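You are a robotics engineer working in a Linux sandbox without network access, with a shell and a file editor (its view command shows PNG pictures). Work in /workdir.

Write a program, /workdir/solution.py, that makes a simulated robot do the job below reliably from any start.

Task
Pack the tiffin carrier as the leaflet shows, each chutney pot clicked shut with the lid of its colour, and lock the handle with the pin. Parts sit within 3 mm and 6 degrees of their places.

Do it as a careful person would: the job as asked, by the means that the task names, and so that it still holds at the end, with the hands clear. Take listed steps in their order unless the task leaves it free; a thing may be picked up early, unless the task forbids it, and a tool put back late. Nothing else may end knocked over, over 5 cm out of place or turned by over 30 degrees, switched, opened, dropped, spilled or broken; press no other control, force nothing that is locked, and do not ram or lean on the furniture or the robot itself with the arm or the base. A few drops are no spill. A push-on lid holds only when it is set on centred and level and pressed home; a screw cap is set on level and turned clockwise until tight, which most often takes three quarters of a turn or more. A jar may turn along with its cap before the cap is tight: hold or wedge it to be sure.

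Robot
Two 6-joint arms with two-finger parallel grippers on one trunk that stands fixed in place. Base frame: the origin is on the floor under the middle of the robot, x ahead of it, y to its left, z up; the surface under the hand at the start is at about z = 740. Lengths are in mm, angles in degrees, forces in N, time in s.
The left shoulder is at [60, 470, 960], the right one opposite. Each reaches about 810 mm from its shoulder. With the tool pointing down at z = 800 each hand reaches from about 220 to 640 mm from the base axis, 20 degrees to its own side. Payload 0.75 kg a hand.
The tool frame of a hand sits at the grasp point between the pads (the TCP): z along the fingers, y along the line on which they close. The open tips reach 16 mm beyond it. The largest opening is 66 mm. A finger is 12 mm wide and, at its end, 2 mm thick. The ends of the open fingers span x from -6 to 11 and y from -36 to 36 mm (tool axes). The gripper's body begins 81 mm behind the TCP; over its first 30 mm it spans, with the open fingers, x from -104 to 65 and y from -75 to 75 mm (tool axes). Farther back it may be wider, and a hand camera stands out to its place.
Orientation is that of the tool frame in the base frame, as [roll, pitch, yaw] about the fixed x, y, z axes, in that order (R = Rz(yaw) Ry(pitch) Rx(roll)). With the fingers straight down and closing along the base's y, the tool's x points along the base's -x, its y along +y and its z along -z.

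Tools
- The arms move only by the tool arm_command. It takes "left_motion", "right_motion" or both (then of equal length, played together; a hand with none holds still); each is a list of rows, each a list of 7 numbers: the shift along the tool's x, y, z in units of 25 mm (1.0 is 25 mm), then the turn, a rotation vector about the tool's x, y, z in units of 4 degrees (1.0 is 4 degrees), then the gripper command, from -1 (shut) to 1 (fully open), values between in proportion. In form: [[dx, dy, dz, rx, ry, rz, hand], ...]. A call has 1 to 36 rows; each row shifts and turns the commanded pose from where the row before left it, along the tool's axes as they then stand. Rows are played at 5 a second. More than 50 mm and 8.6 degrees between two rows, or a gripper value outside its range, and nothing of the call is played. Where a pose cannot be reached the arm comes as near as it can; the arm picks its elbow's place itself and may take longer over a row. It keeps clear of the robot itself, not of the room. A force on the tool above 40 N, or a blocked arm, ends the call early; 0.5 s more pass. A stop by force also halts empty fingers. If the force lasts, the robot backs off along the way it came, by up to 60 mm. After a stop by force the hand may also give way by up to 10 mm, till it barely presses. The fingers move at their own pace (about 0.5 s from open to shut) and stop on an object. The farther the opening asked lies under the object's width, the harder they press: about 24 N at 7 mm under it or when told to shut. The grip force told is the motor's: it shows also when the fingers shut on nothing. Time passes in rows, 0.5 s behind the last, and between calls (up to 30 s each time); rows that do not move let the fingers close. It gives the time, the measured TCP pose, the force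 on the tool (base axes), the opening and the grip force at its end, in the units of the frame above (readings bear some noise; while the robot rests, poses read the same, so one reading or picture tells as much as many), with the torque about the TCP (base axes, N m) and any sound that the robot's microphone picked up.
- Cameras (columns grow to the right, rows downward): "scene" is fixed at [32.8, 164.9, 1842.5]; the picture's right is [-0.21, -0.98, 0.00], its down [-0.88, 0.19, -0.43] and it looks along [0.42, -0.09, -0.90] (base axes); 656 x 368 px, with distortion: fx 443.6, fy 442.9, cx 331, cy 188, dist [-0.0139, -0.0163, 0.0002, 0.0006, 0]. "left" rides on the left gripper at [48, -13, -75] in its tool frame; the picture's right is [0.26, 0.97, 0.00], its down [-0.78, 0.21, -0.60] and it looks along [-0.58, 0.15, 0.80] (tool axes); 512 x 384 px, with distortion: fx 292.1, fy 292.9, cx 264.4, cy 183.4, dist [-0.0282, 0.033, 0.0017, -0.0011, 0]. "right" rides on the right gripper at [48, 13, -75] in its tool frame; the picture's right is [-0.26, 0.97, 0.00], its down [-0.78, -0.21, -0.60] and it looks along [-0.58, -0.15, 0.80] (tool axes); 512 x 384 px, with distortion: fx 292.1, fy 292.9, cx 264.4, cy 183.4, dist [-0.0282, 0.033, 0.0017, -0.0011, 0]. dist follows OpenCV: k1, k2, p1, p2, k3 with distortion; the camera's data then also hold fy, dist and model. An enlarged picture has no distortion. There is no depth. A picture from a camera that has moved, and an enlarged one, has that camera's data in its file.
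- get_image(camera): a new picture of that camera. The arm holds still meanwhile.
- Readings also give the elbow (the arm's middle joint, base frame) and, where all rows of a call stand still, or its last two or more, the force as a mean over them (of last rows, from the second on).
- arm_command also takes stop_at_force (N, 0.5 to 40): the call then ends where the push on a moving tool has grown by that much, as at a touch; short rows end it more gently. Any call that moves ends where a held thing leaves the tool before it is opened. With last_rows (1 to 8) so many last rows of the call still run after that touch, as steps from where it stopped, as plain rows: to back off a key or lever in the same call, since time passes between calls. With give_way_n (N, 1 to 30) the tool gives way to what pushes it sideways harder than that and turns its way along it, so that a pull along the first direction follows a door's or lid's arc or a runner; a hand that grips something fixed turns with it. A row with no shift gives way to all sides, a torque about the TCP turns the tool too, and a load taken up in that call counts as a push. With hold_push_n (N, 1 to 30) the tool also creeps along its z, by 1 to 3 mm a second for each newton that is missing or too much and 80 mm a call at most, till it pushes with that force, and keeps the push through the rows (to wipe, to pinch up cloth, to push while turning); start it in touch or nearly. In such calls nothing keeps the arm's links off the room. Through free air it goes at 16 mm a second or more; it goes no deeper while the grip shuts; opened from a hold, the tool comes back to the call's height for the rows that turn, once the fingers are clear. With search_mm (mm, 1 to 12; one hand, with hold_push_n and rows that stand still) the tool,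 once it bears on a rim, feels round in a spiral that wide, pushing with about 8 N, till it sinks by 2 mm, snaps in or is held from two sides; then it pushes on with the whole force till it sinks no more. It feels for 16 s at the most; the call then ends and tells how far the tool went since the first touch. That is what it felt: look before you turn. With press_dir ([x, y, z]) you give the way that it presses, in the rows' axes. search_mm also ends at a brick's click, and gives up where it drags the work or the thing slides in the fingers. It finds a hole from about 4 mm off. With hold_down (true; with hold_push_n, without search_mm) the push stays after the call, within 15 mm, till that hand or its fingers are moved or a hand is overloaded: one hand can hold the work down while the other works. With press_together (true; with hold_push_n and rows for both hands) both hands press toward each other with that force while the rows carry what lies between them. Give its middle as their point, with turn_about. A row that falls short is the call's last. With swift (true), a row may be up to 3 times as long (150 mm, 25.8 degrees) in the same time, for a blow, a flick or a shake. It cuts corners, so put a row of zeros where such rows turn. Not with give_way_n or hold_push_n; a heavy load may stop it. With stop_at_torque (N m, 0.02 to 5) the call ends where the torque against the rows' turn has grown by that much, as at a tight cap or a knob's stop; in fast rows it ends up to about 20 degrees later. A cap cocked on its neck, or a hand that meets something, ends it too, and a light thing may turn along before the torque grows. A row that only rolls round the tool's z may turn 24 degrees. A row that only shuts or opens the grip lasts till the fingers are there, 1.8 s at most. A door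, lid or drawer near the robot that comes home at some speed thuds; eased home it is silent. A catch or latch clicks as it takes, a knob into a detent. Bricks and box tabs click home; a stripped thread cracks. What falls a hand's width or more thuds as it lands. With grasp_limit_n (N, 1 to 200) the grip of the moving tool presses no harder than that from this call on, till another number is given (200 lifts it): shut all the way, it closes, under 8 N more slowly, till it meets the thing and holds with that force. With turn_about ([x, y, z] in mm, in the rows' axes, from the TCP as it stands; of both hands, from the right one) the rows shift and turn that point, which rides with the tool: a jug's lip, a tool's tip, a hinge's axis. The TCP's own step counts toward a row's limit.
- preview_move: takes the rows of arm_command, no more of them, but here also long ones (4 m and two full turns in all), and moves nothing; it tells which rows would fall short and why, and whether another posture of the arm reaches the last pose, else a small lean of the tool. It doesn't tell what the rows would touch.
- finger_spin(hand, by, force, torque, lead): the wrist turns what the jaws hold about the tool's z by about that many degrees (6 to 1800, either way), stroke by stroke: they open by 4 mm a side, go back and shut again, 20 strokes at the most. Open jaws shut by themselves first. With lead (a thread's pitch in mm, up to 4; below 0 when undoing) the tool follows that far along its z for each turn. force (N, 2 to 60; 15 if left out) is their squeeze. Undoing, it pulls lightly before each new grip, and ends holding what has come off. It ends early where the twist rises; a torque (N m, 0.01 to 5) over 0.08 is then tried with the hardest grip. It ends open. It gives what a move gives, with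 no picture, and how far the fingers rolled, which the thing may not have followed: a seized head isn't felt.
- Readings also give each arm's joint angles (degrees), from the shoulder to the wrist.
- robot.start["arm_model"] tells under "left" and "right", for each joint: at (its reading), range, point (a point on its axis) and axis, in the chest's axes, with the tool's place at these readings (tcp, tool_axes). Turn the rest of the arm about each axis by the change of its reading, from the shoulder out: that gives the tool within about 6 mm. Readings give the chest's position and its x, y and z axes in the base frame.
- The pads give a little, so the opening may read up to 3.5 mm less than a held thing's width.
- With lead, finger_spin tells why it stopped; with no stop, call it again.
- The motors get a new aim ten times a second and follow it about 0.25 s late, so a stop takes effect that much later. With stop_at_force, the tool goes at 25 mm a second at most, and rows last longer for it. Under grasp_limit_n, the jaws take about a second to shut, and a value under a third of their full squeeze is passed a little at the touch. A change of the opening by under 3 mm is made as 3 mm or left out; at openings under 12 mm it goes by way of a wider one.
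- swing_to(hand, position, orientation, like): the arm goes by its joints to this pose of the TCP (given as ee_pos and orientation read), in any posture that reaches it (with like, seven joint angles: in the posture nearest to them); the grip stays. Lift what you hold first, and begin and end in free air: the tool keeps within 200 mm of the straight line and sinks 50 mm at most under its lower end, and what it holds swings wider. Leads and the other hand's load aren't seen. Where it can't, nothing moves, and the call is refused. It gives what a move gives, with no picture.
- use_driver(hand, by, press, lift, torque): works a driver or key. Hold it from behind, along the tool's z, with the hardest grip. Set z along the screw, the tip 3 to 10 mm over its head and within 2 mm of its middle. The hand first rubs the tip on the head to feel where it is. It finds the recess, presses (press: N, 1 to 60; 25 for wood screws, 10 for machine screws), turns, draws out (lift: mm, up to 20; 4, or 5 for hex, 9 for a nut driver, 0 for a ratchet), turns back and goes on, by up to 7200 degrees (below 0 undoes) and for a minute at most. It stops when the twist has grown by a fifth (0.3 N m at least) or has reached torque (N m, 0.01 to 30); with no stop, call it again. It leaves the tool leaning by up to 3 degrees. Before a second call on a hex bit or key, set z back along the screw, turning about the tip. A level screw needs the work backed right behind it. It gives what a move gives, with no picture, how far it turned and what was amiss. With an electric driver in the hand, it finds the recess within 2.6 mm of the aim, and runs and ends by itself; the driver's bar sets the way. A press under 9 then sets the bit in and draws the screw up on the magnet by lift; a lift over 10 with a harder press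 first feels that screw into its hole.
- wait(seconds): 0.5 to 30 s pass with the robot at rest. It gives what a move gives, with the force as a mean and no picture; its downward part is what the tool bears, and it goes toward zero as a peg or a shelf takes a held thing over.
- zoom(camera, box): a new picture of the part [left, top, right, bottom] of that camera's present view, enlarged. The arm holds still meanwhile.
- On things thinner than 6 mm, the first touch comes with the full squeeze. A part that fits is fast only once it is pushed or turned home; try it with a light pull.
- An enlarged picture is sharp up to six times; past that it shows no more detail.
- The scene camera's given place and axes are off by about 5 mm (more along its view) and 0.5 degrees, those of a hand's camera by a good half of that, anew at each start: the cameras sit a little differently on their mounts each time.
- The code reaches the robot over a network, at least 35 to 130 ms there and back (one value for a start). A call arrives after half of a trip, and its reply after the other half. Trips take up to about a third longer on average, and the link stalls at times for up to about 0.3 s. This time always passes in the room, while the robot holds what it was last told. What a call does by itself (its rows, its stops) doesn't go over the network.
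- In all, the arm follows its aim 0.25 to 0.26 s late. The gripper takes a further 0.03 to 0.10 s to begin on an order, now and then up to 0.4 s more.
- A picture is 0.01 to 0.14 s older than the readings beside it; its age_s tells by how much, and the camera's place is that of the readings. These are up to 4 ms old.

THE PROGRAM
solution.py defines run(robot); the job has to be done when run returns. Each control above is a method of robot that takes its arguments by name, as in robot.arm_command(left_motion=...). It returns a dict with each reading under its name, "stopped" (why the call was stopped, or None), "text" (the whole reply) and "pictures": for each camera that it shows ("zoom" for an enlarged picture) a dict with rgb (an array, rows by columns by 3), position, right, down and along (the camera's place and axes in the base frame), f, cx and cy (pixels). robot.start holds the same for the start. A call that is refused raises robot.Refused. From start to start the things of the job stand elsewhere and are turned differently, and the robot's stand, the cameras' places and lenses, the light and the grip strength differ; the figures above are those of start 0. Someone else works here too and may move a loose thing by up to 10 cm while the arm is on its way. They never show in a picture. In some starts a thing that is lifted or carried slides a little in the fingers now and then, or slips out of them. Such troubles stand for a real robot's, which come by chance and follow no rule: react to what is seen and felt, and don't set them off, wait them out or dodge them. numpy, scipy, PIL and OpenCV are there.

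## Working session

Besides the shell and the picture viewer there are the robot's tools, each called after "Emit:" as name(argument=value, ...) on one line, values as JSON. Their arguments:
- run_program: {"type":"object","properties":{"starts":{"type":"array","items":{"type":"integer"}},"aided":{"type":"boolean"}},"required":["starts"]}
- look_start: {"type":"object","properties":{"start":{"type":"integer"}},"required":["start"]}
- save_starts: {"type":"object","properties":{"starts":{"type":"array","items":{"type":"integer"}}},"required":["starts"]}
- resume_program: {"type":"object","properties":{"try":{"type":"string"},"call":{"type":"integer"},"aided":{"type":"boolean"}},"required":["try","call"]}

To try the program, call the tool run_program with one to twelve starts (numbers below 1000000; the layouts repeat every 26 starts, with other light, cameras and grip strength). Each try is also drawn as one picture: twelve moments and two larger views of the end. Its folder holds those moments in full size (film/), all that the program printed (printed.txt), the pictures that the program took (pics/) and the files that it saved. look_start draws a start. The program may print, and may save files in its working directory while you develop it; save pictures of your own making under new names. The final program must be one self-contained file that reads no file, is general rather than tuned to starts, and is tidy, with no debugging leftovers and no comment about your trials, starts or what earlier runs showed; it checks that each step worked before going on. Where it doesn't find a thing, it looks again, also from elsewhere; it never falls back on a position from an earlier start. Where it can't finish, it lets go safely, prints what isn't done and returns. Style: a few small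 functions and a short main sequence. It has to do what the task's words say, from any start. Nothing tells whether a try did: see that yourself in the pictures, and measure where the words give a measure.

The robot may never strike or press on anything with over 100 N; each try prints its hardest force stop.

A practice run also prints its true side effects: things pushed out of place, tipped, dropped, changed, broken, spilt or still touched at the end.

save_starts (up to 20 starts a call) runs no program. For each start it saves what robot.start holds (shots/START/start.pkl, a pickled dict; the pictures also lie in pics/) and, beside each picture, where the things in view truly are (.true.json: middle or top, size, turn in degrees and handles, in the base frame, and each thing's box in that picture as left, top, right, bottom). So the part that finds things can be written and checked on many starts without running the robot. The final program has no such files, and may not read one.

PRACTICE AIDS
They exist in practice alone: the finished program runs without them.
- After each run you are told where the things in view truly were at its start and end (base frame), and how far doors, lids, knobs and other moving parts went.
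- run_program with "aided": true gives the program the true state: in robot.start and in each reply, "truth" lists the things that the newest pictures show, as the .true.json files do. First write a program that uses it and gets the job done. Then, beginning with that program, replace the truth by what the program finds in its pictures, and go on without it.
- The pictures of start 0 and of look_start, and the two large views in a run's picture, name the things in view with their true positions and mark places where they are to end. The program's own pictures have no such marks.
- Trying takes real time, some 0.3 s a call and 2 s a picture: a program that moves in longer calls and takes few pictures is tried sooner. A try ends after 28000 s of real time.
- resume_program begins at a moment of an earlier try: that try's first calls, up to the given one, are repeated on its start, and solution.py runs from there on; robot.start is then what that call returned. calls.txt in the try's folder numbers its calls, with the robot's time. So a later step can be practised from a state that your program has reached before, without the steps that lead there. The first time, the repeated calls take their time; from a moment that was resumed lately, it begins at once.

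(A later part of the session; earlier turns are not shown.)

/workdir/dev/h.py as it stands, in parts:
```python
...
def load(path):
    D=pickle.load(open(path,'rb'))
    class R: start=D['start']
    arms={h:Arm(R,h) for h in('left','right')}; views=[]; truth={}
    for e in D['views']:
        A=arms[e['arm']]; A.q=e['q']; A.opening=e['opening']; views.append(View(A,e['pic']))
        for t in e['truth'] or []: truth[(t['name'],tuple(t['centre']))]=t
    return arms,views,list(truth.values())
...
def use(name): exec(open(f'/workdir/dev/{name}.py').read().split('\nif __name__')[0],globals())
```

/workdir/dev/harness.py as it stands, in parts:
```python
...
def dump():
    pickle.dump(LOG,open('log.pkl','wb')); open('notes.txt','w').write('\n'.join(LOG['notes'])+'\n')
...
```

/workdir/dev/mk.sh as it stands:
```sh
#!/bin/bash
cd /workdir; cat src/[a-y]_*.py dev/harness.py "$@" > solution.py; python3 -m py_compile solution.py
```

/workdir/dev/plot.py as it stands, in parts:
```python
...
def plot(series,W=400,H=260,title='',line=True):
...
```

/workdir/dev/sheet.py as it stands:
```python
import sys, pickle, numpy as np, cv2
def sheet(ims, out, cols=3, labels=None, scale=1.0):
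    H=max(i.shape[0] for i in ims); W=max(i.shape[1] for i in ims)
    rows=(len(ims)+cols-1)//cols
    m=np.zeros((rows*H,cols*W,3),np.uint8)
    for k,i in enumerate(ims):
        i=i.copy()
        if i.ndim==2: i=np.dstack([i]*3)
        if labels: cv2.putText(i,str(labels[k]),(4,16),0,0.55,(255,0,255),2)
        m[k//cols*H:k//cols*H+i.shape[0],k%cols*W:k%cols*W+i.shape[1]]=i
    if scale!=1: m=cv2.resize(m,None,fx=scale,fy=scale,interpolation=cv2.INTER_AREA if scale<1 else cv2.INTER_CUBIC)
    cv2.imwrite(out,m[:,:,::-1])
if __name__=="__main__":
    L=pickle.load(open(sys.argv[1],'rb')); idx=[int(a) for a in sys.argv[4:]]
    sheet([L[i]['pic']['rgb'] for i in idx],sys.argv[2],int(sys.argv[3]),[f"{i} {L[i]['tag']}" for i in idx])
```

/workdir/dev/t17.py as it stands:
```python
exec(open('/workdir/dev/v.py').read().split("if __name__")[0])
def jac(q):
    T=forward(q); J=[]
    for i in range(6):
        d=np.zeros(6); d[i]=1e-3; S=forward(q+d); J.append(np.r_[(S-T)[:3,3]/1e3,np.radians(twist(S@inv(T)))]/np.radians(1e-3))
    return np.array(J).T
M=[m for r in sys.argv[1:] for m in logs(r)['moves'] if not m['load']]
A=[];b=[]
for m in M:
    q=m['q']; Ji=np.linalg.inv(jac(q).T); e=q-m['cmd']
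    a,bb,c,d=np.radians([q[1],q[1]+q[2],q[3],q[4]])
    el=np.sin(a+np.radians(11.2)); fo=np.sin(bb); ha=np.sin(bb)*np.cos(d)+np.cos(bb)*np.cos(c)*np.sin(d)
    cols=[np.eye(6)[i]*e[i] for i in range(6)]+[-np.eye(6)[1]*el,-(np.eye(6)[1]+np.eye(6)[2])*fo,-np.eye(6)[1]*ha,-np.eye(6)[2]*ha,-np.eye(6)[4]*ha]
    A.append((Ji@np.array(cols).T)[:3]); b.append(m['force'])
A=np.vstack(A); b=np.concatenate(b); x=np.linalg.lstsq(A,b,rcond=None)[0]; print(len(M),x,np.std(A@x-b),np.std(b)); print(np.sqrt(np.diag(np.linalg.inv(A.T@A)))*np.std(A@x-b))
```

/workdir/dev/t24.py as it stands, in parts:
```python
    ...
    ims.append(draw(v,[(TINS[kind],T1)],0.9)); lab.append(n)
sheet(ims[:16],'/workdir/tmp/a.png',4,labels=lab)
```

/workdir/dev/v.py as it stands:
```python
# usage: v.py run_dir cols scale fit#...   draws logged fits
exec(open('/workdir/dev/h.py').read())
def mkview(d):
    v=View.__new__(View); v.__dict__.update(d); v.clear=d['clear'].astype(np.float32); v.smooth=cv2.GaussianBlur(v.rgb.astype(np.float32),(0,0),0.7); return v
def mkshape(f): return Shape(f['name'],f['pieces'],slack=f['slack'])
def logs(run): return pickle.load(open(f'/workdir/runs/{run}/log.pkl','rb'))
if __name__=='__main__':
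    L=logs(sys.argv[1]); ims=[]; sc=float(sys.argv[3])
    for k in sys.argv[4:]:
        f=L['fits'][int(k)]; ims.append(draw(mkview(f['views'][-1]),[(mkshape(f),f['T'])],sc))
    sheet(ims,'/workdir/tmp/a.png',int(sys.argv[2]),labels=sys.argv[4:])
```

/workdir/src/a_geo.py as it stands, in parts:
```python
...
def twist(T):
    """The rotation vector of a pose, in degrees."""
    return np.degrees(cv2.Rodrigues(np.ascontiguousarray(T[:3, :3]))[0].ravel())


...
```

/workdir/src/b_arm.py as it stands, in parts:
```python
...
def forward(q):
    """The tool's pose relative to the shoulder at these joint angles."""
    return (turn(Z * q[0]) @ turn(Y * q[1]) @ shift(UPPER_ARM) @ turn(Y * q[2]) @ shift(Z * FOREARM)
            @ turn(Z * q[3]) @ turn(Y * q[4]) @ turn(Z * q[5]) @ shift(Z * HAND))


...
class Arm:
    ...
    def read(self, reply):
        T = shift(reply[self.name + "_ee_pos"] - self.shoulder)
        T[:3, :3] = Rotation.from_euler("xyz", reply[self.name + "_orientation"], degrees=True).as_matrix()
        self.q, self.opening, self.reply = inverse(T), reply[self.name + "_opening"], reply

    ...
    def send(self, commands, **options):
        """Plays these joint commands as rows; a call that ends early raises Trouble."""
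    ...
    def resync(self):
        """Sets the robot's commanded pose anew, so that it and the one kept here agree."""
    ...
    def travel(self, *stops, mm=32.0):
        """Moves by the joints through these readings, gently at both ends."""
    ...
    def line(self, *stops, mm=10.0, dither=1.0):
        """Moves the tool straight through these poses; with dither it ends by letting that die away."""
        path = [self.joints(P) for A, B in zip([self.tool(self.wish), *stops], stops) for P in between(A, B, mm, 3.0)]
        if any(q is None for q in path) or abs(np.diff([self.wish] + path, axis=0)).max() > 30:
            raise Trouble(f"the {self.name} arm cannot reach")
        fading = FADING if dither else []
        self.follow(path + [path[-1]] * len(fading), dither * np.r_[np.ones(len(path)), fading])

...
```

```bash
cd /workdir && export OMP_NUM_THREADS=1 && grep -n "def jac" -A4 dev/t17.py; cat > dev/t25.py <<'E'
exec(open('/workdir/dev/h.py').read())
def jac(q):
    T=forward(q); return np.array([np.r_[(forward(q+.01*e)-T)[:3,3]/1000,np.radians(twist(forward(q+.01*e)@inv(T)))] for e in np.eye(6)]).T/np.radians(.01)
if __name__=='__main__':
  R=pickle.load(open(f'/workdir/runs/{sys.argv[1]}/rec.pkl','rb'))
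  for r in R:
    q=r['q']; tau=jac(q).T@-np.r_[r['F'],r['M']]; e=r['cmd']+sag(q)-q
    print(f"{r['tag']:8s}",'e',e[:5],'tau/K',(tau/STIFFNESS)[:5],'F',r['F'],(forward(q)-forward(r['cmd']+sag(q)))[:3,3].round(1))
  print(R[11]['text'])
E
python3 dev/t25.py 017_start0
```

```text
2:def jac(q):
3-    T=forward(q); J=[]
4-    for i in range(6):
5-        d=np.zeros(6); d[i]=1e-3; S=forward(q+d); J.append(np.r_[(S-T)[:3,3]/1e3,np.radians(twist(S@inv(T)))]/np.radians(1e-3))
6-    return np.array(J).T
start    e [ 0.13  0.27 -0.38 -0.14  0.28] tau/K [ 0.1  -0.14 -0.01 -0.01  0.35] F [0.9, -1.2, -1.2] [-0.8 -0.3  0.5]
static2  e [ 0.12  0.25 -0.34 -0.14  0.26] tau/K [-0.06  0.02  0.05 -0.17  0.2 ] F [0.5, -0.3, 0.0] [-0.7 -0.3  0.5]
static2  e [ 0.12  0.25 -0.32 -0.14  0.24] tau/K [-0.56 -0.08 -0.01 -0.59  0.18] F [1.3, 0.4, -0.7] [-0.7 -0.3  0.6]
static2  e [ 0.12  0.25 -0.32 -0.14  0.24] tau/K [ 0.05 -0.03  0.06 -0.05  0.29] F [0.8, -1.0, -0.2] [-0.7 -0.3  0.6]
static2  e [ 0.11  0.26 -0.33 -0.14  0.23] tau/K [ 0.24 -0.04 -0.02  0.17  0.05] F [-0.4, -0.4, -0.4] [-0.7 -0.2  0.7]
static2  e [ 0.11  0.26 -0.33 -0.14  0.23] tau/K [-0.14 -0.06 -0.02 -0.17  0.11] F [0.4, 0.0, -0.6] [-0.7 -0.2  0.7]
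static2  e [ 0.11  0.26 -0.33 -0.14  0.23] tau/K [-0.24 -0.    0.01 -0.31  0.06] F [0.4, 0.3, -0.1] [-0.7 -0.2  0.7]
wait     e [ 0.1   0.28 -0.34 -0.14  0.23] tau/K [ 0.29 -0.06  0.05  0.25  0.37] F [0.7, -1.6, -0.5] [-0.7 -0.1  0.8]
wait     e [ 0.08  0.21 -0.18 -0.14  0.13] tau/K [ 0.29 -0.13 -0.01  0.14  0.29] F [0.5, -1.5, -1.0] [-0.4 -0.1  1. ]
wait     e [ 0.08  0.21 -0.18 -0.14  0.13] tau/K [-0.44  0.05  0.11 -0.39  0.31] F [1.5, -0.2, 0.4] [-0.4 -0.1  1. ]
wait     e [ 0.08  0.21 -0.16 -0.14  0.11] tau/K [-0.04 -0.1  -0.04 -0.07  0.1 ] F [0.4, -0.2, -0.8] [-0.4 -0.1  1.1]
dither   e [-0.    0.13 -0.01 -0.16  0.07] tau/K [-0.18  0.23  0.5   0.07  1.14] F [4.7, -4.1, 2.5] [0.5 0.3 1.2]
wait     e [-0.    0.14 -0.03 -0.16  0.09] tau/K [-0.51  0.24  0.41 -0.26  0.79] F [4.0, -2.4, 2.5] [0.5 0.3 1.1]
static6  e [ 0.    0.16 -0.09 -0.16  0.13] tau/K [-0.08  0.26  0.43  0.17  0.85] F [3.5, -3.2, 2.6] [0.4 0.3 1. ]
resync   e [ 0.    0.16 -0.09 -0.16  0.13] tau/K [0.02 0.11 0.42 0.23 1.21] F [4.4, -4.5, 1.4] [0.4 0.3 1. ]
dither   e [ 0.02 -0.21 -0.41 -0.15  0.33] tau/K [ 0.2  -0.13  0.    0.11  0.39] F [0.8, -1.4, -1.2] [ 0.2  0.2 -4.3]
wait     e [ 0.01 -0.24 -0.3  -0.15  0.25] tau/K [-0.06 -0.17 -0.03 -0.25  0.39] F [1.1, -1.0, -1.5] [ 0.3  0.2 -4. ]
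static6  e [ 0.01 -0.26 -0.2  -0.15  0.17] tau/K [ 0.17 -0.14 -0.01  0.12  0.33] F [0.7, -1.2, -1.2] [ 0.4  0.2 -3.7]
resync   e [ 0.   -0.21 -0.2  -0.14  0.1 ] tau/K [-0.26 -0.41 -0.5  -0.62 -0.7 ] F [-2.5, 3.3, -3.8] [ 0.2  0.4 -3.2]
dither   e [-0.07 -0.   -0.38 -0.03  0.26] tau/K [-0.16 -0.23 -0.14 -0.16  0.13] F [0.4, 0.1, -2.0] [ 0.4  0.7 -2.1]
wait     e [-0.07 -0.01 -0.33 -0.03  0.22] tau/K [ 0.06 -0.15 -0.08  0.15  0.15] F [0.1, -0.3, -1.4] [ 0.4  0.7 -1.9]
static6  e [-0.07 -0.01 -0.27 -0.03  0.16] tau/K [-0.03 -0.08 -0.03  0.1   0.12] F [0.2, -0.1, -0.8] [ 0.4  0.7 -1.6]
resync   e [-0.07  0.02 -0.27 -0.03  0.13] tau/K [ 0.29 -0.54 -0.69 -0.03 -1.09] F [-4.5, 3.6, -4.9] [ 0.3  0.8 -1.3]
dither   e [ 0.07 -0.05  0.2  -0.11 -0.02] tau/K [0.12 0.07 0.4  0.41 1.27] F [4.3, -4.8, 1.0] [ 0.2 -0.6  0.6]
wait     e [ 0.07 -0.05  0.2  -0.11 -0.02] tau/K [-0.07  0.31  0.53  0.31  1.19] F [4.0, -3.8, 2.7] [ 0.2 -0.6  0.6]
static6  e [ 0.07 -0.    0.12 -0.11  0.01] tau/K [-0.37 -0.02  0.32 -0.07  1.22] F [4.7, -3.7, 0.2] [ 0.1 -0.5  0.6]
resync   e [ 0.06  0.02  0.09 -0.1   0.03] tau/K [-0.04  0.02  0.29  0.15  0.98] F [3.5, -3.5, 0.5] [ 0.1 -0.4  0.6]
dither   e [ 0.   -0.08  0.52 -0.18 -0.22] tau/K [-0.14  0.17  0.53  0.16  1.4 ] F [5.6, -5.3, 2.2] [ 1.  -0.2  2. ]
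wait     e [ 0.01 -0.05  0.46 -0.18 -0.18] tau/K [-0.5   0.21  0.46 -0.11  1.07] F [5.0, -3.5, 2.4] [ 0.9 -0.2  1.9]
static6  e [-0.02 -0.11  0.54 -0.11 -0.29] tau/K [-0.3   0.03  0.33 -0.11  1.04] F [4.6, -3.7, 0.9] [ 0.9 -0.1  1.8]
resync   e [-0.01 -0.09  0.48 -0.11 -0.25] tau/K [-0.3   0.18  0.46 -0.07  1.16] F [5.0, -4.1, 2.1] [ 0.8 -0.1  1.7]
dither   e [-0.04  0.08 -0.51 -0.04  0.31] tau/K [-0.07 -0.15 -0.04 -0.05  0.3 ] F [0.8, -0.6, -1.4] [ 0.   0.7 -2. ]
wait     e [-0.05  0.06 -0.43 -0.04  0.26] tau/K [ 0.31 -0.04  0.04  0.41  0.3 ] F [0.2, -1.2, -0.5] [ 0.1  0.7 -1.8]
static6  e [-0.05  0.05 -0.38 -0.04  0.22] tau/K [ 0.2  -0.13  0.01  0.25  0.43] F [0.8, -1.5, -1.2] [ 0.1  0.7 -1.6]
resync   e [-0.02  0.06 -0.22 -0.12 -0.  ] tau/K [-0.   -0.31 -0.52 -0.21 -1.01] F [-4.0, 4.0, -3.1] [-0.1  0.9 -0.8]
dither   e [-0.02 -0.28  0.5  -0.14 -0.2 ] tau/K [-0.38 -0.12 -0.07 -0.48  0.05] F [0.8, 0.4, -0.9] [ 1.2 -0.2 -0.1]
wait     e [-0.02 -0.29  0.52 -0.14 -0.22] tau/K [0.2  0.   0.05 0.17 0.17] F [0.2, -0.8, 0.0] [ 1.2 -0.2  0. ]
static6  e [-0.02 -0.29  0.57 -0.14 -0.26] tau/K [-0.61 -0.09  0.02 -0.57  0.31] F [1.8, 0.0, -0.7] [ 1.2 -0.2  0.2]
resync   e [-0.02 -0.31  0.6  -0.14 -0.28] tau/K [-0.39  0.19  0.51 -0.03  1.27] F [5.6, -4.4, 2.3] [ 1.2 -0.3  0.2]
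dither   e [-0.04  0.13  0.08 -0.12 -0.22] tau/K [ 0.25 -0.35 -0.72 -0.38 -1.66] F [-6.5, 5.8, -3.6] [0.1 0.9 1.5]
wait     e [-0.04  0.08  0.18 -0.12 -0.27] tau/K [ 0.38 -0.12 -0.24  0.05 -0.59] F [-2.5, 1.3, -1.1] [0.2 0.8 1.6]
static6  e [-0.04  0.08  0.18 -0.12 -0.27] tau/K [-0.19  0.02 -0.05 -0.49 -0.23] F [-0.6, 1.3, 0.0] [0.2 0.8 1.6]
resync   e [-0.04  0.12  0.1  -0.12 -0.24] tau/K [ 0.7  -0.18 -0.52  0.19 -1.33] F [-6.3, 4.1, -2.2] [0.1 0.9 1.6]
time_s: 21.6
left_ee_pos: [447.1, 75.7, 995.1]
left_orientation: [179.8, 12.8, 86.8]
left_contact_force: [4.7, -4.1, 2.5]
left_wrist_torque: [0.12, 0.1, -0.05]
left_opening: 66.0
left_finger_force: 0.1
left_joint angles: [42.0, 35.9, 0.0, 49.9, 9.8, 86.0, -51.1]
left_elbow: [226.9, 320.1, 1168.1]
right_ee_pos: [379.9, -170.7, 982.2]
right_orientation: [-179.5, -0.7, -179.8]
right_contact_force: [-0.6, -0.5, -0.5]
right_wrist_torque: [0.0, -0.03, 0.01]
right_opening: 66.0
right_finger_force: 0.1
right_joint angles: [43.0, 17.1, 0.0, 82.0, 0.1, 81.8, 42.8]
right_elbow: [166.1, -371.0, 1229.2]
left joints allow a turn about the tool's z of: [120.0, -220.0]
chest position: [0.0, 0.0, 960.0]
chest axes: [[1.0, 0.0, 0.0], [0.0, 1.0, 0.0], [0.0, 0.0, 1.0]]
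```

```bash
cd /workdir && export OMP_NUM_THREADS=1 && python3 - <<'E'
exec(open('/workdir/dev/h.py').read())
R=pickle.load(open('runs/017_start0/rec.pkl','rb'))
for r in R:
    j=np.delete(r['ja'],2)*[-1,1,1,-1,1,-1]; 
    print(f"{r['tag']:8s}",r['t'],j,'inv-read',(r['q']-j)[[0,1,2,3,4]],(forward(r['q'])-forward(j))[:3,3].round(1))
E
```

```text
start    5.8 [-42.1  35.8  50.2  -9.8  85.8  50.9] inv-read [-0.03 -0.07  0.18 -0.06 -0.08] [-0.6 -0.1 -0.3]
static2  6.8 [-42.1  35.8  50.2  -9.8  85.8  50.9] inv-read [-0.02 -0.05  0.14 -0.06 -0.06] [-0.5 -0.1 -0.3]
static2  7.7 [-42.1  35.8  50.2  -9.8  85.8  50.9] inv-read [-0.02 -0.05  0.12 -0.06 -0.04] [-0.5 -0.1 -0.2]
static2  8.7 [-42.1  35.8  50.2  -9.8  85.8  50.9] inv-read [-0.02 -0.05  0.12 -0.06 -0.04] [-0.5 -0.1 -0.2]
static2  9.6 [-42.1  35.8  50.2  -9.8  85.9  50.9] inv-read [-0.01 -0.07  0.13 -0.06 -0.13] [-0.2 -0.2 -0. ]
static2  10.5 [-42.1  35.8  50.2  -9.8  85.9  50.9] inv-read [-0.01 -0.07  0.13 -0.06 -0.13] [-0.2 -0.2 -0. ]
static2  11.5 [-42.1  35.8  50.2  -9.8  85.9  50.9] inv-read [-0.01 -0.07  0.13 -0.06 -0.13] [-0.2 -0.2 -0. ]
wait     13.0 [-42.1  35.8  50.2  -9.8  85.9  50.9] inv-read [-0.   -0.08  0.14 -0.06 -0.13] [-0.2 -0.1  0.1]
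wait     14.5 [-42.1  35.8  50.2  -9.8  85.9  50.9] inv-read [ 0.02 -0.01 -0.02 -0.06 -0.03] [ 0.1 -0.1  0.3]
wait     16.1 [-42.1  35.8  50.2  -9.8  85.9  50.9] inv-read [ 0.02 -0.01 -0.02 -0.06 -0.03] [ 0.1 -0.1  0.3]
wait     17.6 [-42.1  35.8  50.2  -9.8  85.9  50.9] inv-read [ 0.02 -0.01 -0.04 -0.06 -0.01] [ 0.1 -0.1  0.4]
dither   21.6 [-42.   35.9  49.9  -9.8  86.   51.1] inv-read [ 0.   -0.04  0.11 -0.04 -0.07] [-0.1  0.  -0.2]
wait     23.1 [-42.   35.9  49.9  -9.8  86.   51.1] inv-read [ 0.   -0.04  0.13 -0.04 -0.09] [-0.1  0.  -0.3]
static6  24.8 [-42.   35.9  49.9  -9.8  86.   51.1] inv-read [-0.   -0.06  0.19 -0.04 -0.13] [-0.2  0.  -0.4]
resync   25.6 [-42.   35.9  50.   -9.8  86.   51.1] inv-read [-0.   -0.06  0.09 -0.04 -0.13] [-0.  -0.2  0.2]
dither   29.5 [-42.   36.3  50.3  -9.8  85.8  51.3] inv-read [-0.02 -0.09  0.11 -0.05 -0.13] [-0.2 -0.3  0.3]
wait     31.1 [-42.   36.2  50.3  -9.8  85.8  51.3] inv-read [-0.01  0.04  0.   -0.05 -0.05] [-0.1 -0.3 -0.3]
static6  32.8 [-42.   36.2  50.3  -9.8  85.8  51.3] inv-read [-0.01  0.07 -0.1  -0.05  0.03] [ 0.  -0.3 -0. ]
resync   33.5 [-42.   36.2  50.2  -9.8  85.9  51.3] inv-read [-0.    0.01  0.   -0.06 -0.  ] [-0.1 -0.2 -0.1]
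dither   37.5 [-41.9  36.   50.3  -9.9  85.8  51.4] inv-read [-0.03  0.    0.08 -0.07 -0.06] [-0.4 -0.3 -0.4]
wait     39.0 [-41.9  36.   50.3  -9.9  85.8  51.4] inv-read [-0.03  0.01  0.03 -0.07 -0.02] [-0.4 -0.3 -0.2]
static6  40.8 [-41.9  36.   50.3  -9.9  85.8  51.4] inv-read [-0.03  0.01 -0.03 -0.07  0.04] [-0.4 -0.3  0.1]
resync   41.5 [-41.9  36.   50.2  -9.9  85.9  51.4] inv-read [-0.03 -0.02  0.07 -0.07 -0.03] [-0.4 -0.3 -0.1]
dither   45.4 [-42.1  36.1  49.8  -9.9  86.   51.2] inv-read [ 0.03 -0.05  0.    0.01  0.02] [0.2 0.3 0.5]
wait     47.0 [-42.1  36.1  49.8  -9.9  86.   51.2] inv-read [ 0.03 -0.05  0.    0.01  0.02] [0.2 0.3 0.5]
static6  48.7 [-42.1  36.   49.9  -9.9  86.   51.2] inv-read [ 0.03  0.   -0.02  0.01 -0.01] [0.3 0.2 0.1]
resync   49.5 [-42.1  36.   49.9  -9.9  86.   51.2] inv-read [ 0.04 -0.02  0.01  0.   -0.03] [0.3 0.3 0.1]
dither   53.4 [-42.   36.1  49.5  -9.8  86.2  51.1] inv-read [-0.   -0.02 -0.02 -0.02  0.02] [-0.1 -0.1  0.3]
wait     54.9 [-42.   36.1  49.5  -9.8  86.2  51.1] inv-read [-0.01 -0.05  0.04 -0.02 -0.02] [-0.2 -0.1  0.2]
static6  56.7 [-42.   36.1  49.6  -9.8  86.2  51.1] inv-read [ 0.02  0.01 -0.14 -0.09  0.09] [ 0.  -0.2  0.7]
resync   57.4 [-42.   36.1  49.6  -9.8  86.2  51.1] inv-read [ 0.01 -0.01 -0.08 -0.09  0.05] [-0.1 -0.2  0.6]
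dither   61.3 [-42.   36.   50.3  -9.9  85.9  51.3] inv-read [ 0.04 -0.08  0.21 -0.06 -0.21] [ 0.2  0.1 -0.3]
wait     62.9 [-42.   36.   50.3  -9.9  85.9  51.3] inv-read [ 0.05 -0.06  0.13 -0.06 -0.16] [ 0.3  0.1 -0.1]
static6  64.6 [-42.   36.   50.2  -9.9  85.9  51.3] inv-read [ 0.05 -0.05  0.18 -0.06 -0.12] [ 0.1  0.3 -0.4]
resync   65.3 [-42.   36.   50.2  -9.9  86.   51.3] inv-read [ 0.02 -0.06  0.02  0.02  0.  ] [0.1 0.3 0.4]
dither   69.3 [-42.   36.3  49.4  -9.8  86.3  51. ] inv-read [ 0.02 -0.01  0.1  -0.06 -0.1 ] [ 0.  -0.  -0.4]
wait     70.8 [-42.   36.3  49.4  -9.8  86.3  51. ] inv-read [ 0.02 -0.01  0.08 -0.06 -0.08] [ 0.  -0.  -0.3]
static6  72.6 [-42.   36.3  49.4  -9.8  86.3  51. ] inv-read [ 0.02 -0.01  0.03 -0.06 -0.04] [ 0.  -0.  -0.1]
resync   73.3 [-42.   36.3  49.4  -9.8  86.3  51. ] inv-read [ 0.02  0.01 -0.   -0.06 -0.02] [ 0.  -0.1 -0.1]
dither   77.4 [-42.   35.9  49.9  -9.8  86.3  51.2] inv-read [ 0.04 -0.03  0.02 -0.08 -0.08] [ 0.2 -0.1  0.2]
wait     78.9 [-42.   35.9  49.8  -9.8  86.3  51.2] inv-read [ 0.04  0.02  0.02 -0.08 -0.03] [ 0.1  0.  -0.2]
static6  80.6 [-42.   35.9  49.8  -9.8  86.3  51.2] inv-read [ 0.04  0.02  0.02 -0.08 -0.03] [ 0.1  0.  -0.2]
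resync   81.4 [-42.   35.9  49.8  -9.8  86.3  51.2] inv-read [ 0.04 -0.03  0.1  -0.08 -0.06] [ 0.   0.1 -0.2]
```

```bash
cd /workdir && export OMP_NUM_THREADS=1 && cat > dev/e3.py <<'E'
def pattern(v):
    alt=lambda a:(a*(-1.0)**np.arange(len(a)))[:,None]
    D=DITHER.copy(); tail=np.zeros((2,6)); F=FADING
    if v==1: D[2]=0
    if v==2: D[2]=0.7
    if v==3: F=np.linspace(1.4,0.05,22)
    if v==4: F=np.linspace(1.0,0.3,14)
    if v==5: return np.vstack([np.repeat(alt(np.linspace(1.2,.4,10))*D,2,0),tail])
    if v==6: E=alt(np.linspace(1.4,.3,18))*D; E[:,2]=(alt(np.r_[np.linspace(1.4,0,12),np.zeros(6)])*D)[:,2]; return np.vstack([E,tail])
    if v==7: tail=np.vstack([alt(np.linspace(1.0,.5,6))*[0,0,0,0,0,1],tail])
    if v==8: D[2]=-0.35; D[4]=0.4
    return np.vstack([alt(F)*D,tail])
def experiment(w,tag):
    a=w.packer; a.resync(); R=[]; rng=np.random.default_rng(int(ROBOT.start['left_ee_pos'][0]))
    for q0 in (np.array([-42,36,50,-10,86,51.]),np.array([-42,30,68,5,75,0.])):
        a.travel(q0); a.resync()
        for k in range(8):
            for v in range(9):
                off=rng.normal(size=6)*[.5,1,1,.5,1,.5]; c=q0-sag(q0)
                a.send([c+off,c+off,c+off/2]+list(c+pattern(v)))
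                R.append(dict(v=v,q0=q0,q=a.q.copy(),F=a.reply['left_contact_force']))
    pickle.dump(R,open('rec.pkl','wb'))
E
dev/mk.sh dev/e3.py; cat > dev/t26.py <<'E'
exec(open('/workdir/dev/h.py').read())
for run in sorted(glob.glob(f'/workdir/runs/{sys.argv[1]}_*')):
    R=pickle.load(open(run+'/rec.pkl','rb'))
    for q3 in sorted({r['q0'][2] for r in R}):
        for v in sorted({r['v'] for r in R}):
            S=[r for r in R if r['v']==v and r['q0'][2]==q3]; e=np.array([r['q']-r['q0'] for r in S]); m=np.array([(forward(r['q'])-forward(r['q0']))[:3,3] for r in S])
            print(run[-2:],q3,v,'mean',m.mean(0).round(1),'sd',m.std(0),'e sd',e.std(0)[:5],'F',np.std([r['F'][0] for r in S]).round(1))
E
```

```text
(no output)
```

Emit:
run_program(starts=[0,5], aided=true)

```text
start 0: the program ran to its end; ended at 712 s after 149 calls; force stops 0; side effects: none; picture: runs/018_start0/film.png
truly, at the start (base frame, mm): tiffin carrier middle [545.0, 80.0, 827.0], turned -90.0 degrees; ribbed tin middle [397.0, 255.0, 764.0], turned 171.0 degrees; three well tin middle [407.0, 454.0, 764.0], turned -120.0 degrees; quartered tin middle [625.0, 411.0, 764.0], turned -175.0 degrees; cheela roll middle [712.0, -301.0, 753.0], turned -41.0 degrees; cheela roll middle [521.0, -383.0, 753.0], turned 14.0 degrees; cheela roll middle [503.0, -182.0, 761.0], turned -91.0 degrees; laddoo middle [385.0, -310.0, 764.0], turned -90.0 degrees; laddoo middle [330.0, -128.0, 756.0], turned -4.0 degrees; laddoo middle [555.0, -310.0, 764.0], turned -90.0 degrees; laddoo middle [562.0, -226.0, 764.0], turned -90.0 degrees; green chutney pot middle [493.0, -45.0, 753.0], turned 96.0 degrees; red chutney pot middle [408.0, -68.0, 753.0], turned 149.0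 degrees; green chutney pot middle [317.0, -278.0, 753.0], turned 2.0 degrees; tiffin lid middle [562.0, 246.0, 749.0], turned -87.0 degrees; carrying handle middle [410.0, 59.0, 786.0], turned -90.0 degrees
truly, at the end (base frame, mm): tiffin carrier middle [545.0, 80.0, 827.0], turned -90.0 degrees; ribbed tin middle [397.0, 255.0, 764.0], turned 171.0 degrees; three well tin middle [407.0, 454.0, 764.0], turned -120.0 degrees; quartered tin middle [625.0, 411.0, 764.0], turned -175.0 degrees; cheela roll middle [712.0, -301.0, 753.0], turned -41.0 degrees; cheela roll middle [521.0, -383.0, 753.0], turned 14.0 degrees; cheela roll middle [503.0, -182.0, 761.0], turned -91.0 degrees; laddoo middle [385.0, -310.0, 764.0], turned -90.0 degrees; laddoo middle [330.0, -128.0, 756.0], turned -4.0 degrees; laddoo middle [555.0, -310.0, 764.0], turned -90.0 degrees; laddoo middle [562.0, -226.0, 764.0], turned -90.0 degrees; green chutney pot middle [493.0, -45.0, 753.0], turned 96.0 degrees; red chutney pot middle [408.0, -68.0, 753.0], turned 149.0 degrees; green chutney pot middle [317.0, -278.0, 753.0], turned 2.0 degrees; tiffin lid middle [562.0, 246.0, 749.0], turned -87.0 degrees; carrying handle middle [410.0, 59.0, 786.0], turned -90.0 degrees
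calls 149 real 345 cpu 1

start 5: the program ran to its end; ended at 724 s after 149 calls; force stops 0; side effects: none; picture: runs/018_start5/film.png
truly, at the start (base frame, mm): tiffin carrier middle [507.0, 126.0, 827.0], turned -95.0 degrees; ribbed tin middle [362.0, 327.0, 764.0], turned 0.0 degrees; three well tin middle [361.0, 506.0, 764.0], turned 115.0 degrees; quartered tin middle [617.0, 501.0, 764.0], turned -151.0 degrees; cheela roll middle [508.0, -5.0, 753.0], turned 136.0 degrees; cheela roll middle [394.0, -155.0, 761.0], turned -145.0 degrees; cheela roll middle [492.0, -100.0, 757.0], turned 139.0 degrees; laddoo middle [688.0, -167.0, 756.0], turned -34.0 degrees; laddoo middle [556.0, -345.0, 756.0], turned 48.0 degrees; laddoo middle [577.0, -258.0, 756.0], turned 180.0 degrees; laddoo middle [512.0, -176.0, 764.0], turned -90.0 degrees; green chutney pot middle [411.0, -23.0, 753.0], turned 80.0 degrees; red chutney pot middle [597.0, -170.0, 753.0], turned 149.0 degrees; green chutney pot middle [340.0, -83.0, 753.0], turned -98.0 degrees; tiffin lid middle [518.0, 302.0, 749.0], turned -90.0 degrees; carrying handle middle [361.0, 105.0, 786.0], turned -104.0 degrees
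truly, at the end (base frame, mm): tiffin carrier middle [507.0, 126.0, 827.0], turned -95.0 degrees; ribbed tin middle [362.0, 327.0, 764.0], turned 0.0 degrees; three well tin middle [361.0, 506.0, 764.0], turned 115.0 degrees; quartered tin middle [617.0, 501.0, 764.0], turned -151.0 degrees; cheela roll middle [508.0, -5.0, 753.0], turned 136.0 degrees; cheela roll middle [394.0, -155.0, 761.0], turned -145.0 degrees; cheela roll middle [492.0, -100.0, 757.0], turned 139.0 degrees; laddoo middle [688.0, -167.0, 756.0], turned -34.0 degrees; laddoo middle [556.0, -345.0, 756.0], turned 48.0 degrees; laddoo middle [577.0, -258.0, 756.0], turned 180.0 degrees; laddoo middle [512.0, -176.0, 764.0], turned -90.0 degrees; green chutney pot middle [411.0, -23.0, 753.0], turned 80.0 degrees; red chutney pot middle [597.0, -170.0, 753.0], turned 149.0 degrees; green chutney pot middle [340.0, -83.0, 753.0], turned -98.0 degrees; tiffin lid middle [518.0, 302.0, 749.0], turned -90.0 degrees; carrying handle middle [361.0, 105.0, 786.0], turned -104.0 degrees
calls 149 real 356 cpu 1
```

```bash
cd /workdir && export OMP_NUM_THREADS=1 && python3 dev/t26.py 018
```

```text
t0 50.0 0 mean [ 0.9  2.5 -0.7] sd [0.74 1.48 1.53] e sd [0.16 0.3  0.34 0.04 0.22] F 2.2
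t0 50.0 1 mean [ 1.   3.  -2.6] sd [0.74 1.46 2.37] e sd [0.16 0.27 0.32 0.07 0.15] F 2.6
t0 50.0 2 mean [1.3 2.5 1.4] sd [0.73 1.41 3.22] e sd [0.17 0.4  0.21 0.11 0.11] F 3.6
t0 50.0 3 mean [ 0.9  3.4 -1. ] sd [0.78 1.48 1.1 ] e sd [0.18 0.21 0.37 0.07 0.28] F 4.0
t0 50.0 4 mean [0.9 3.2 0.9] sd [0.53 1.64 1.66] e sd [0.16 0.25 0.33 0.07 0.2 ] F 3.6
t0 50.0 5 mean [ 0.9  3.3 -1.9] sd [0.34 1.2  1.98] e sd [0.12 0.28 0.34 0.12 0.16] F 4.2
t0 50.0 6 mean [ 1.   3.3 -1. ] sd [0.69 1.66 1.49] e sd [0.17 0.2  0.39 0.09 0.12] F 3.6
t0 50.0 7 mean [1.1 3.6 0. ] sd [0.45 1.52 1.32] e sd [0.16 0.22 0.31 0.07 0.14] F 3.6
t0 50.0 8 mean [ 1.2  3.3 -2. ] sd [0.54 1.93 2.64] e sd [0.18 0.29 0.54 0.09 0.21] F 3.4
t0 68.0 0 mean [ 1.7 -0.4 -2.6] sd [1.32 0.38 2.7 ] e sd [0.08 0.33 0.12 0.05 0.26] F 3.6
t0 68.0 1 mean [ 2.1 -0.2 -3.9] sd [1.3  0.71 2.09] e sd [0.1  0.28 0.15 0.07 0.3 ] F 3.8
t0 68.0 2 mean [ 1.7 -0.4 -3.9] sd [1.49 0.58 2.78] e sd [0.09 0.35 0.28 0.1  0.25] F 2.5
t0 68.0 3 mean [ 1.8  0.  -4. ] sd [1.28 0.23 2.23] e sd [0.1  0.29 0.21 0.05 0.2 ] F 2.5
t0 68.0 4 mean [ 2.  -0.1 -3.9] sd [1.05 0.31 2.4 ] e sd [0.08 0.39 0.26 0.05 0.18] F 2.5
t0 68.0 5 mean [ 1.8 -0.7 -3.4] sd [1.14 0.79 2.38] e sd [0.08 0.28 0.26 0.04 0.33] F 3.1
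t0 68.0 6 mean [ 1.8 -0.5 -3.9] sd [1.23 0.49 2.84] e sd [0.1  0.31 0.18 0.08 0.32] F 1.7
t0 68.0 7 mean [ 2.1 -0.3 -2.7] sd [1.14 0.46 2.12] e sd [0.09 0.32 0.18 0.08 0.18] F 2.7
t0 68.0 8 mean [ 1.9 -0.4 -5.5] sd [0.89 0.87 2.06] e sd [0.07 0.3  0.25 0.09 0.13] F 2.9
t5 50.0 0 mean [1.4 2.5 0.1] sd [0.83 1.65 2.54] e sd [0.17 0.22 0.39 0.1  0.28] F 4.7
t5 50.0 1 mean [ 1.3  2.6 -0.3] sd [1.17 1.73 1.71] e sd [0.19 0.22 0.55 0.08 0.31] F 4.1
t5 50.0 2 mean [2.  3.1 1.5] sd [1.35 1.37 4.03] e sd [0.21 0.23 0.48 0.09 0.42] F 4.2
t5 50.0 3 mean [1.4 3.9 0.1] sd [0.51 1.64 2.27] e sd [0.18 0.29 0.47 0.08 0.21] F 3.2
t5 50.0 4 mean [2.  3.6 0.8] sd [0.35 1.98 1.81] e sd [0.18 0.26 0.56 0.06 0.19] F 5.0
t5 50.0 5 mean [ 1.1  2.9 -0.1] sd [1.33 1.85 2.05] e sd [0.24 0.29 0.47 0.12 0.23] F 5.8
t5 50.0 6 mean [ 1.2  3.4 -0.1] sd [0.95 1.58 1.4 ] e sd [0.18 0.16 0.23 0.06 0.19] F 5.7
t5 50.0 7 mean [1.5 3.8 0. ] sd [0.68 1.55 2.27] e sd [0.18 0.25 0.4  0.07 0.24] F 4.5
t5 50.0 8 mean [ 1.8  3.3 -1. ] sd [0.94 1.9  2.51] e sd [0.21 0.22 0.28 0.07 0.23] F 4.4
t5 68.0 0 mean [ 1.1 -0.2 -3.1] sd [1.38 0.52 3.1 ] e sd [0.08 0.28 0.29 0.07 0.26] F 3.3
t5 68.0 1 mean [ 1.1 -0.1 -3.2] sd [1.55 0.85 1.92] e sd [0.1  0.2  0.44 0.06 0.23] F 3.3
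t5 68.0 2 mean [ 1.5 -0.6 -2.3] sd [1.74 1.25 1.98] e sd [0.09 0.37 0.5  0.04 0.16] F 2.8
t5 68.0 3 mean [ 1.4 -0.1 -3.8] sd [1.19 0.44 2.93] e sd [0.09 0.37 0.2  0.06 0.12] F 4.0
t5 68.0 4 mean [ 1.6 -0.4 -2.9] sd [1.76 0.74 2.01] e sd [0.1  0.37 0.39 0.09 0.16] F 3.1
t5 68.0 5 mean [ 0.8 -0.9 -4.2] sd [1.12 1.04 1.94] e sd [0.12 0.24 0.25 0.13 0.18] F 2.7
t5 68.0 6 mean [ 1.3 -0.3 -3. ] sd [1.58 0.6  1.93] e sd [0.13 0.33 0.25 0.09 0.2 ] F 3.5
t5 68.0 7 mean [ 2.   0.  -3.9] sd [1.91 0.31 1.63] e sd [0.12 0.3  0.41 0.08 0.18] F 2.2
t5 68.0 8 mean [ 1.5 -0.3 -3.2] sd [1.53 0.43 2.19] e sd [0.1  0.31 0.32 0.06 0.21] F 3.9
```

```bash
cd /workdir && export OMP_NUM_THREADS=1 && cat > dev/t27.py <<'E'
exec(open('/workdir/dev/h.py').read())
import matplotlib; matplotlib.use('Agg'); import matplotlib.pyplot as plt
runs=sorted(glob.glob(f'/workdir/runs/{sys.argv[1]}_*')); fig,ax=plt.subplots(3,len(runs),figsize=(15,9),squeeze=False)
for j,run in enumerate(runs):
    R=pickle.load(open(run+'/rec.pkl','rb')); e=np.array([r['q']-r['q0'] for r in R]); m=np.array([(forward(r['q'])-forward(r['q0']))[:3,3] for r in R])
    ax[0,j].plot(e[:,[0,1,2]],'.-'); ax[0,j].legend(['q1','q2','q3']); ax[1,j].plot(e[:,3:],'.-'); ax[1,j].legend(['q4','q5','q6']); ax[2,j].plot(m,'.-'); ax[2,j].legend('xyz')
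    for a in ax[:,j]: a.grid()
plt.tight_layout(); plt.savefig('/workdir/tmp/a.png',dpi=90)
E
python3 dev/t27.py 018
```

```text
Traceback (most recent call last):
  File "/workdir/dev/t27.py", line 2, in <module>
    import matplotlib; matplotlib.use('Agg'); import matplotlib.pyplot as plt
    ^^^^^^^^^^^^^^^^^
ModuleNotFoundError: No module named 'matplotlib'
```

View /workdir/tmp/a.png

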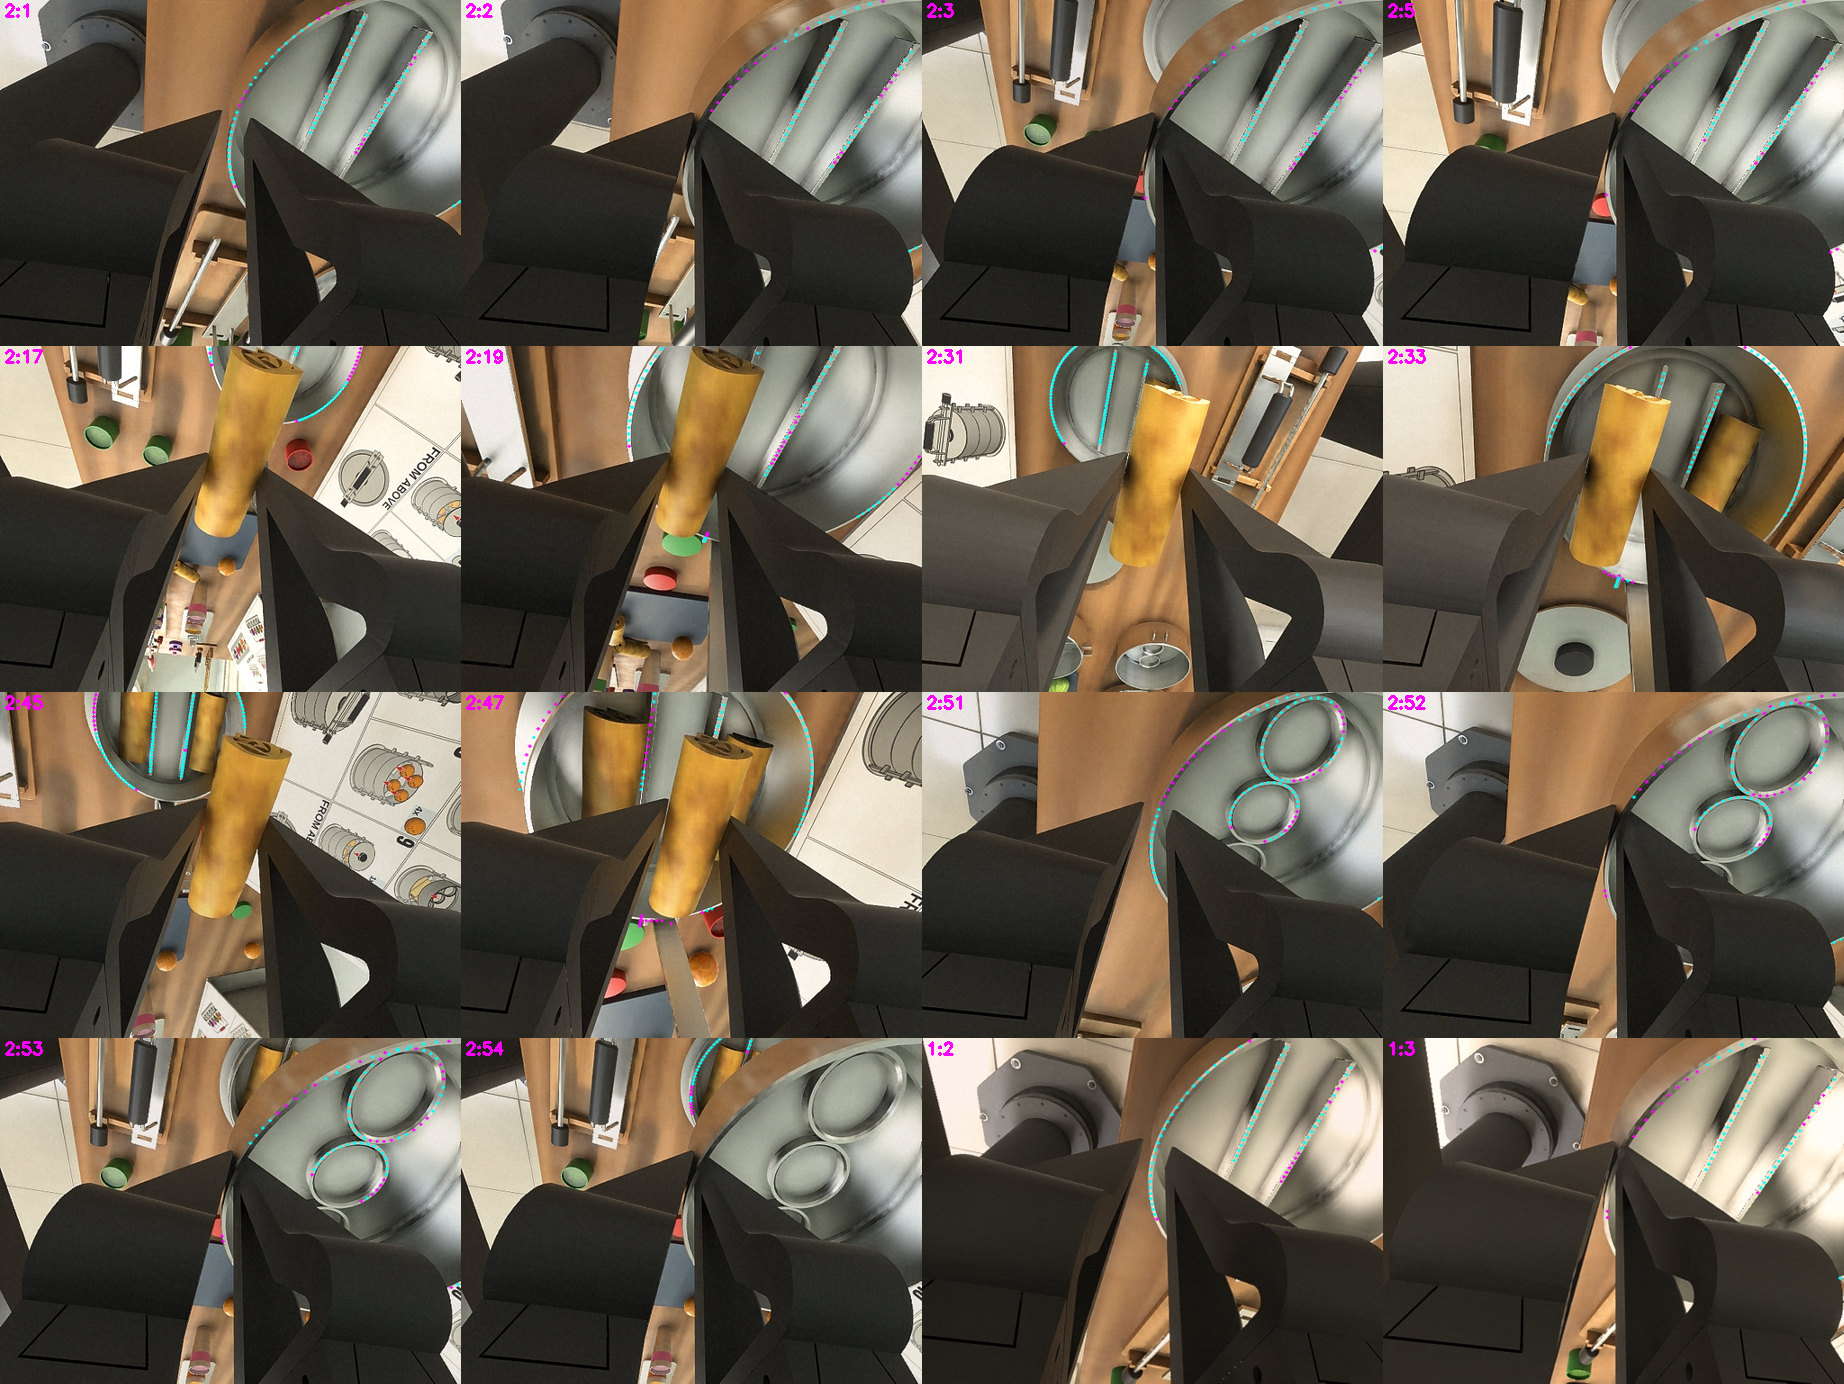

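```bash
cd /workdir && export OMP_NUM_THREADS=1 && cat > dev/t27.py <<'E'
exec(open('/workdir/dev/h.py').read())
def chart(Y,lim,w=620,h=200,names=''):
    im=np.full((h,w,3),255,np.uint8); Y=np.asarray(Y)
    for g in np.linspace(-lim,lim,5): y=int(h/2-g/lim*h*.45); cv2.line(im,(0,y),(w,y),(200,200,200)); cv2.putText(im,f'{g:g}',(2,y-1),0,.35,(0,0,0))
    for k in range(Y.shape[1]):
        c=[(220,0,0),(0,150,0),(0,0,220),(200,120,0)][k]; cv2.polylines(im,[np.c_[np.linspace(25,w-5,len(Y)),h/2-Y[:,k]/lim*h*.45].astype(np.int32)],False,c,1,cv2.LINE_AA)
    cv2.putText(im,names,(60,12),0,.45,(0,0,0)); return im
if __name__=='__main__':
    ims=[]
    for run in sorted(glob.glob(f'/workdir/runs/{sys.argv[1]}_*')):
        R=pickle.load(open(run+'/rec.pkl','rb')); e=np.array([r['q']-r['q0'] for r in R]); m=np.array([(forward(r['q'])-forward(r['q0']))[:3,3] for r in R])
        ims+=[chart(e[:,:3],1.5,names='q1 q2 q3'),chart(e[:,3:],1.5,names='q4 q5 q6'),chart(m,8,names='xyz')]
    n=len(ims)//3; sheet([ims[3*j+i] for i in range(3) for j in range(n)],'/workdir/tmp/a.png',n)
E
python3 dev/t27.py 018
```

```text
(no output)
```

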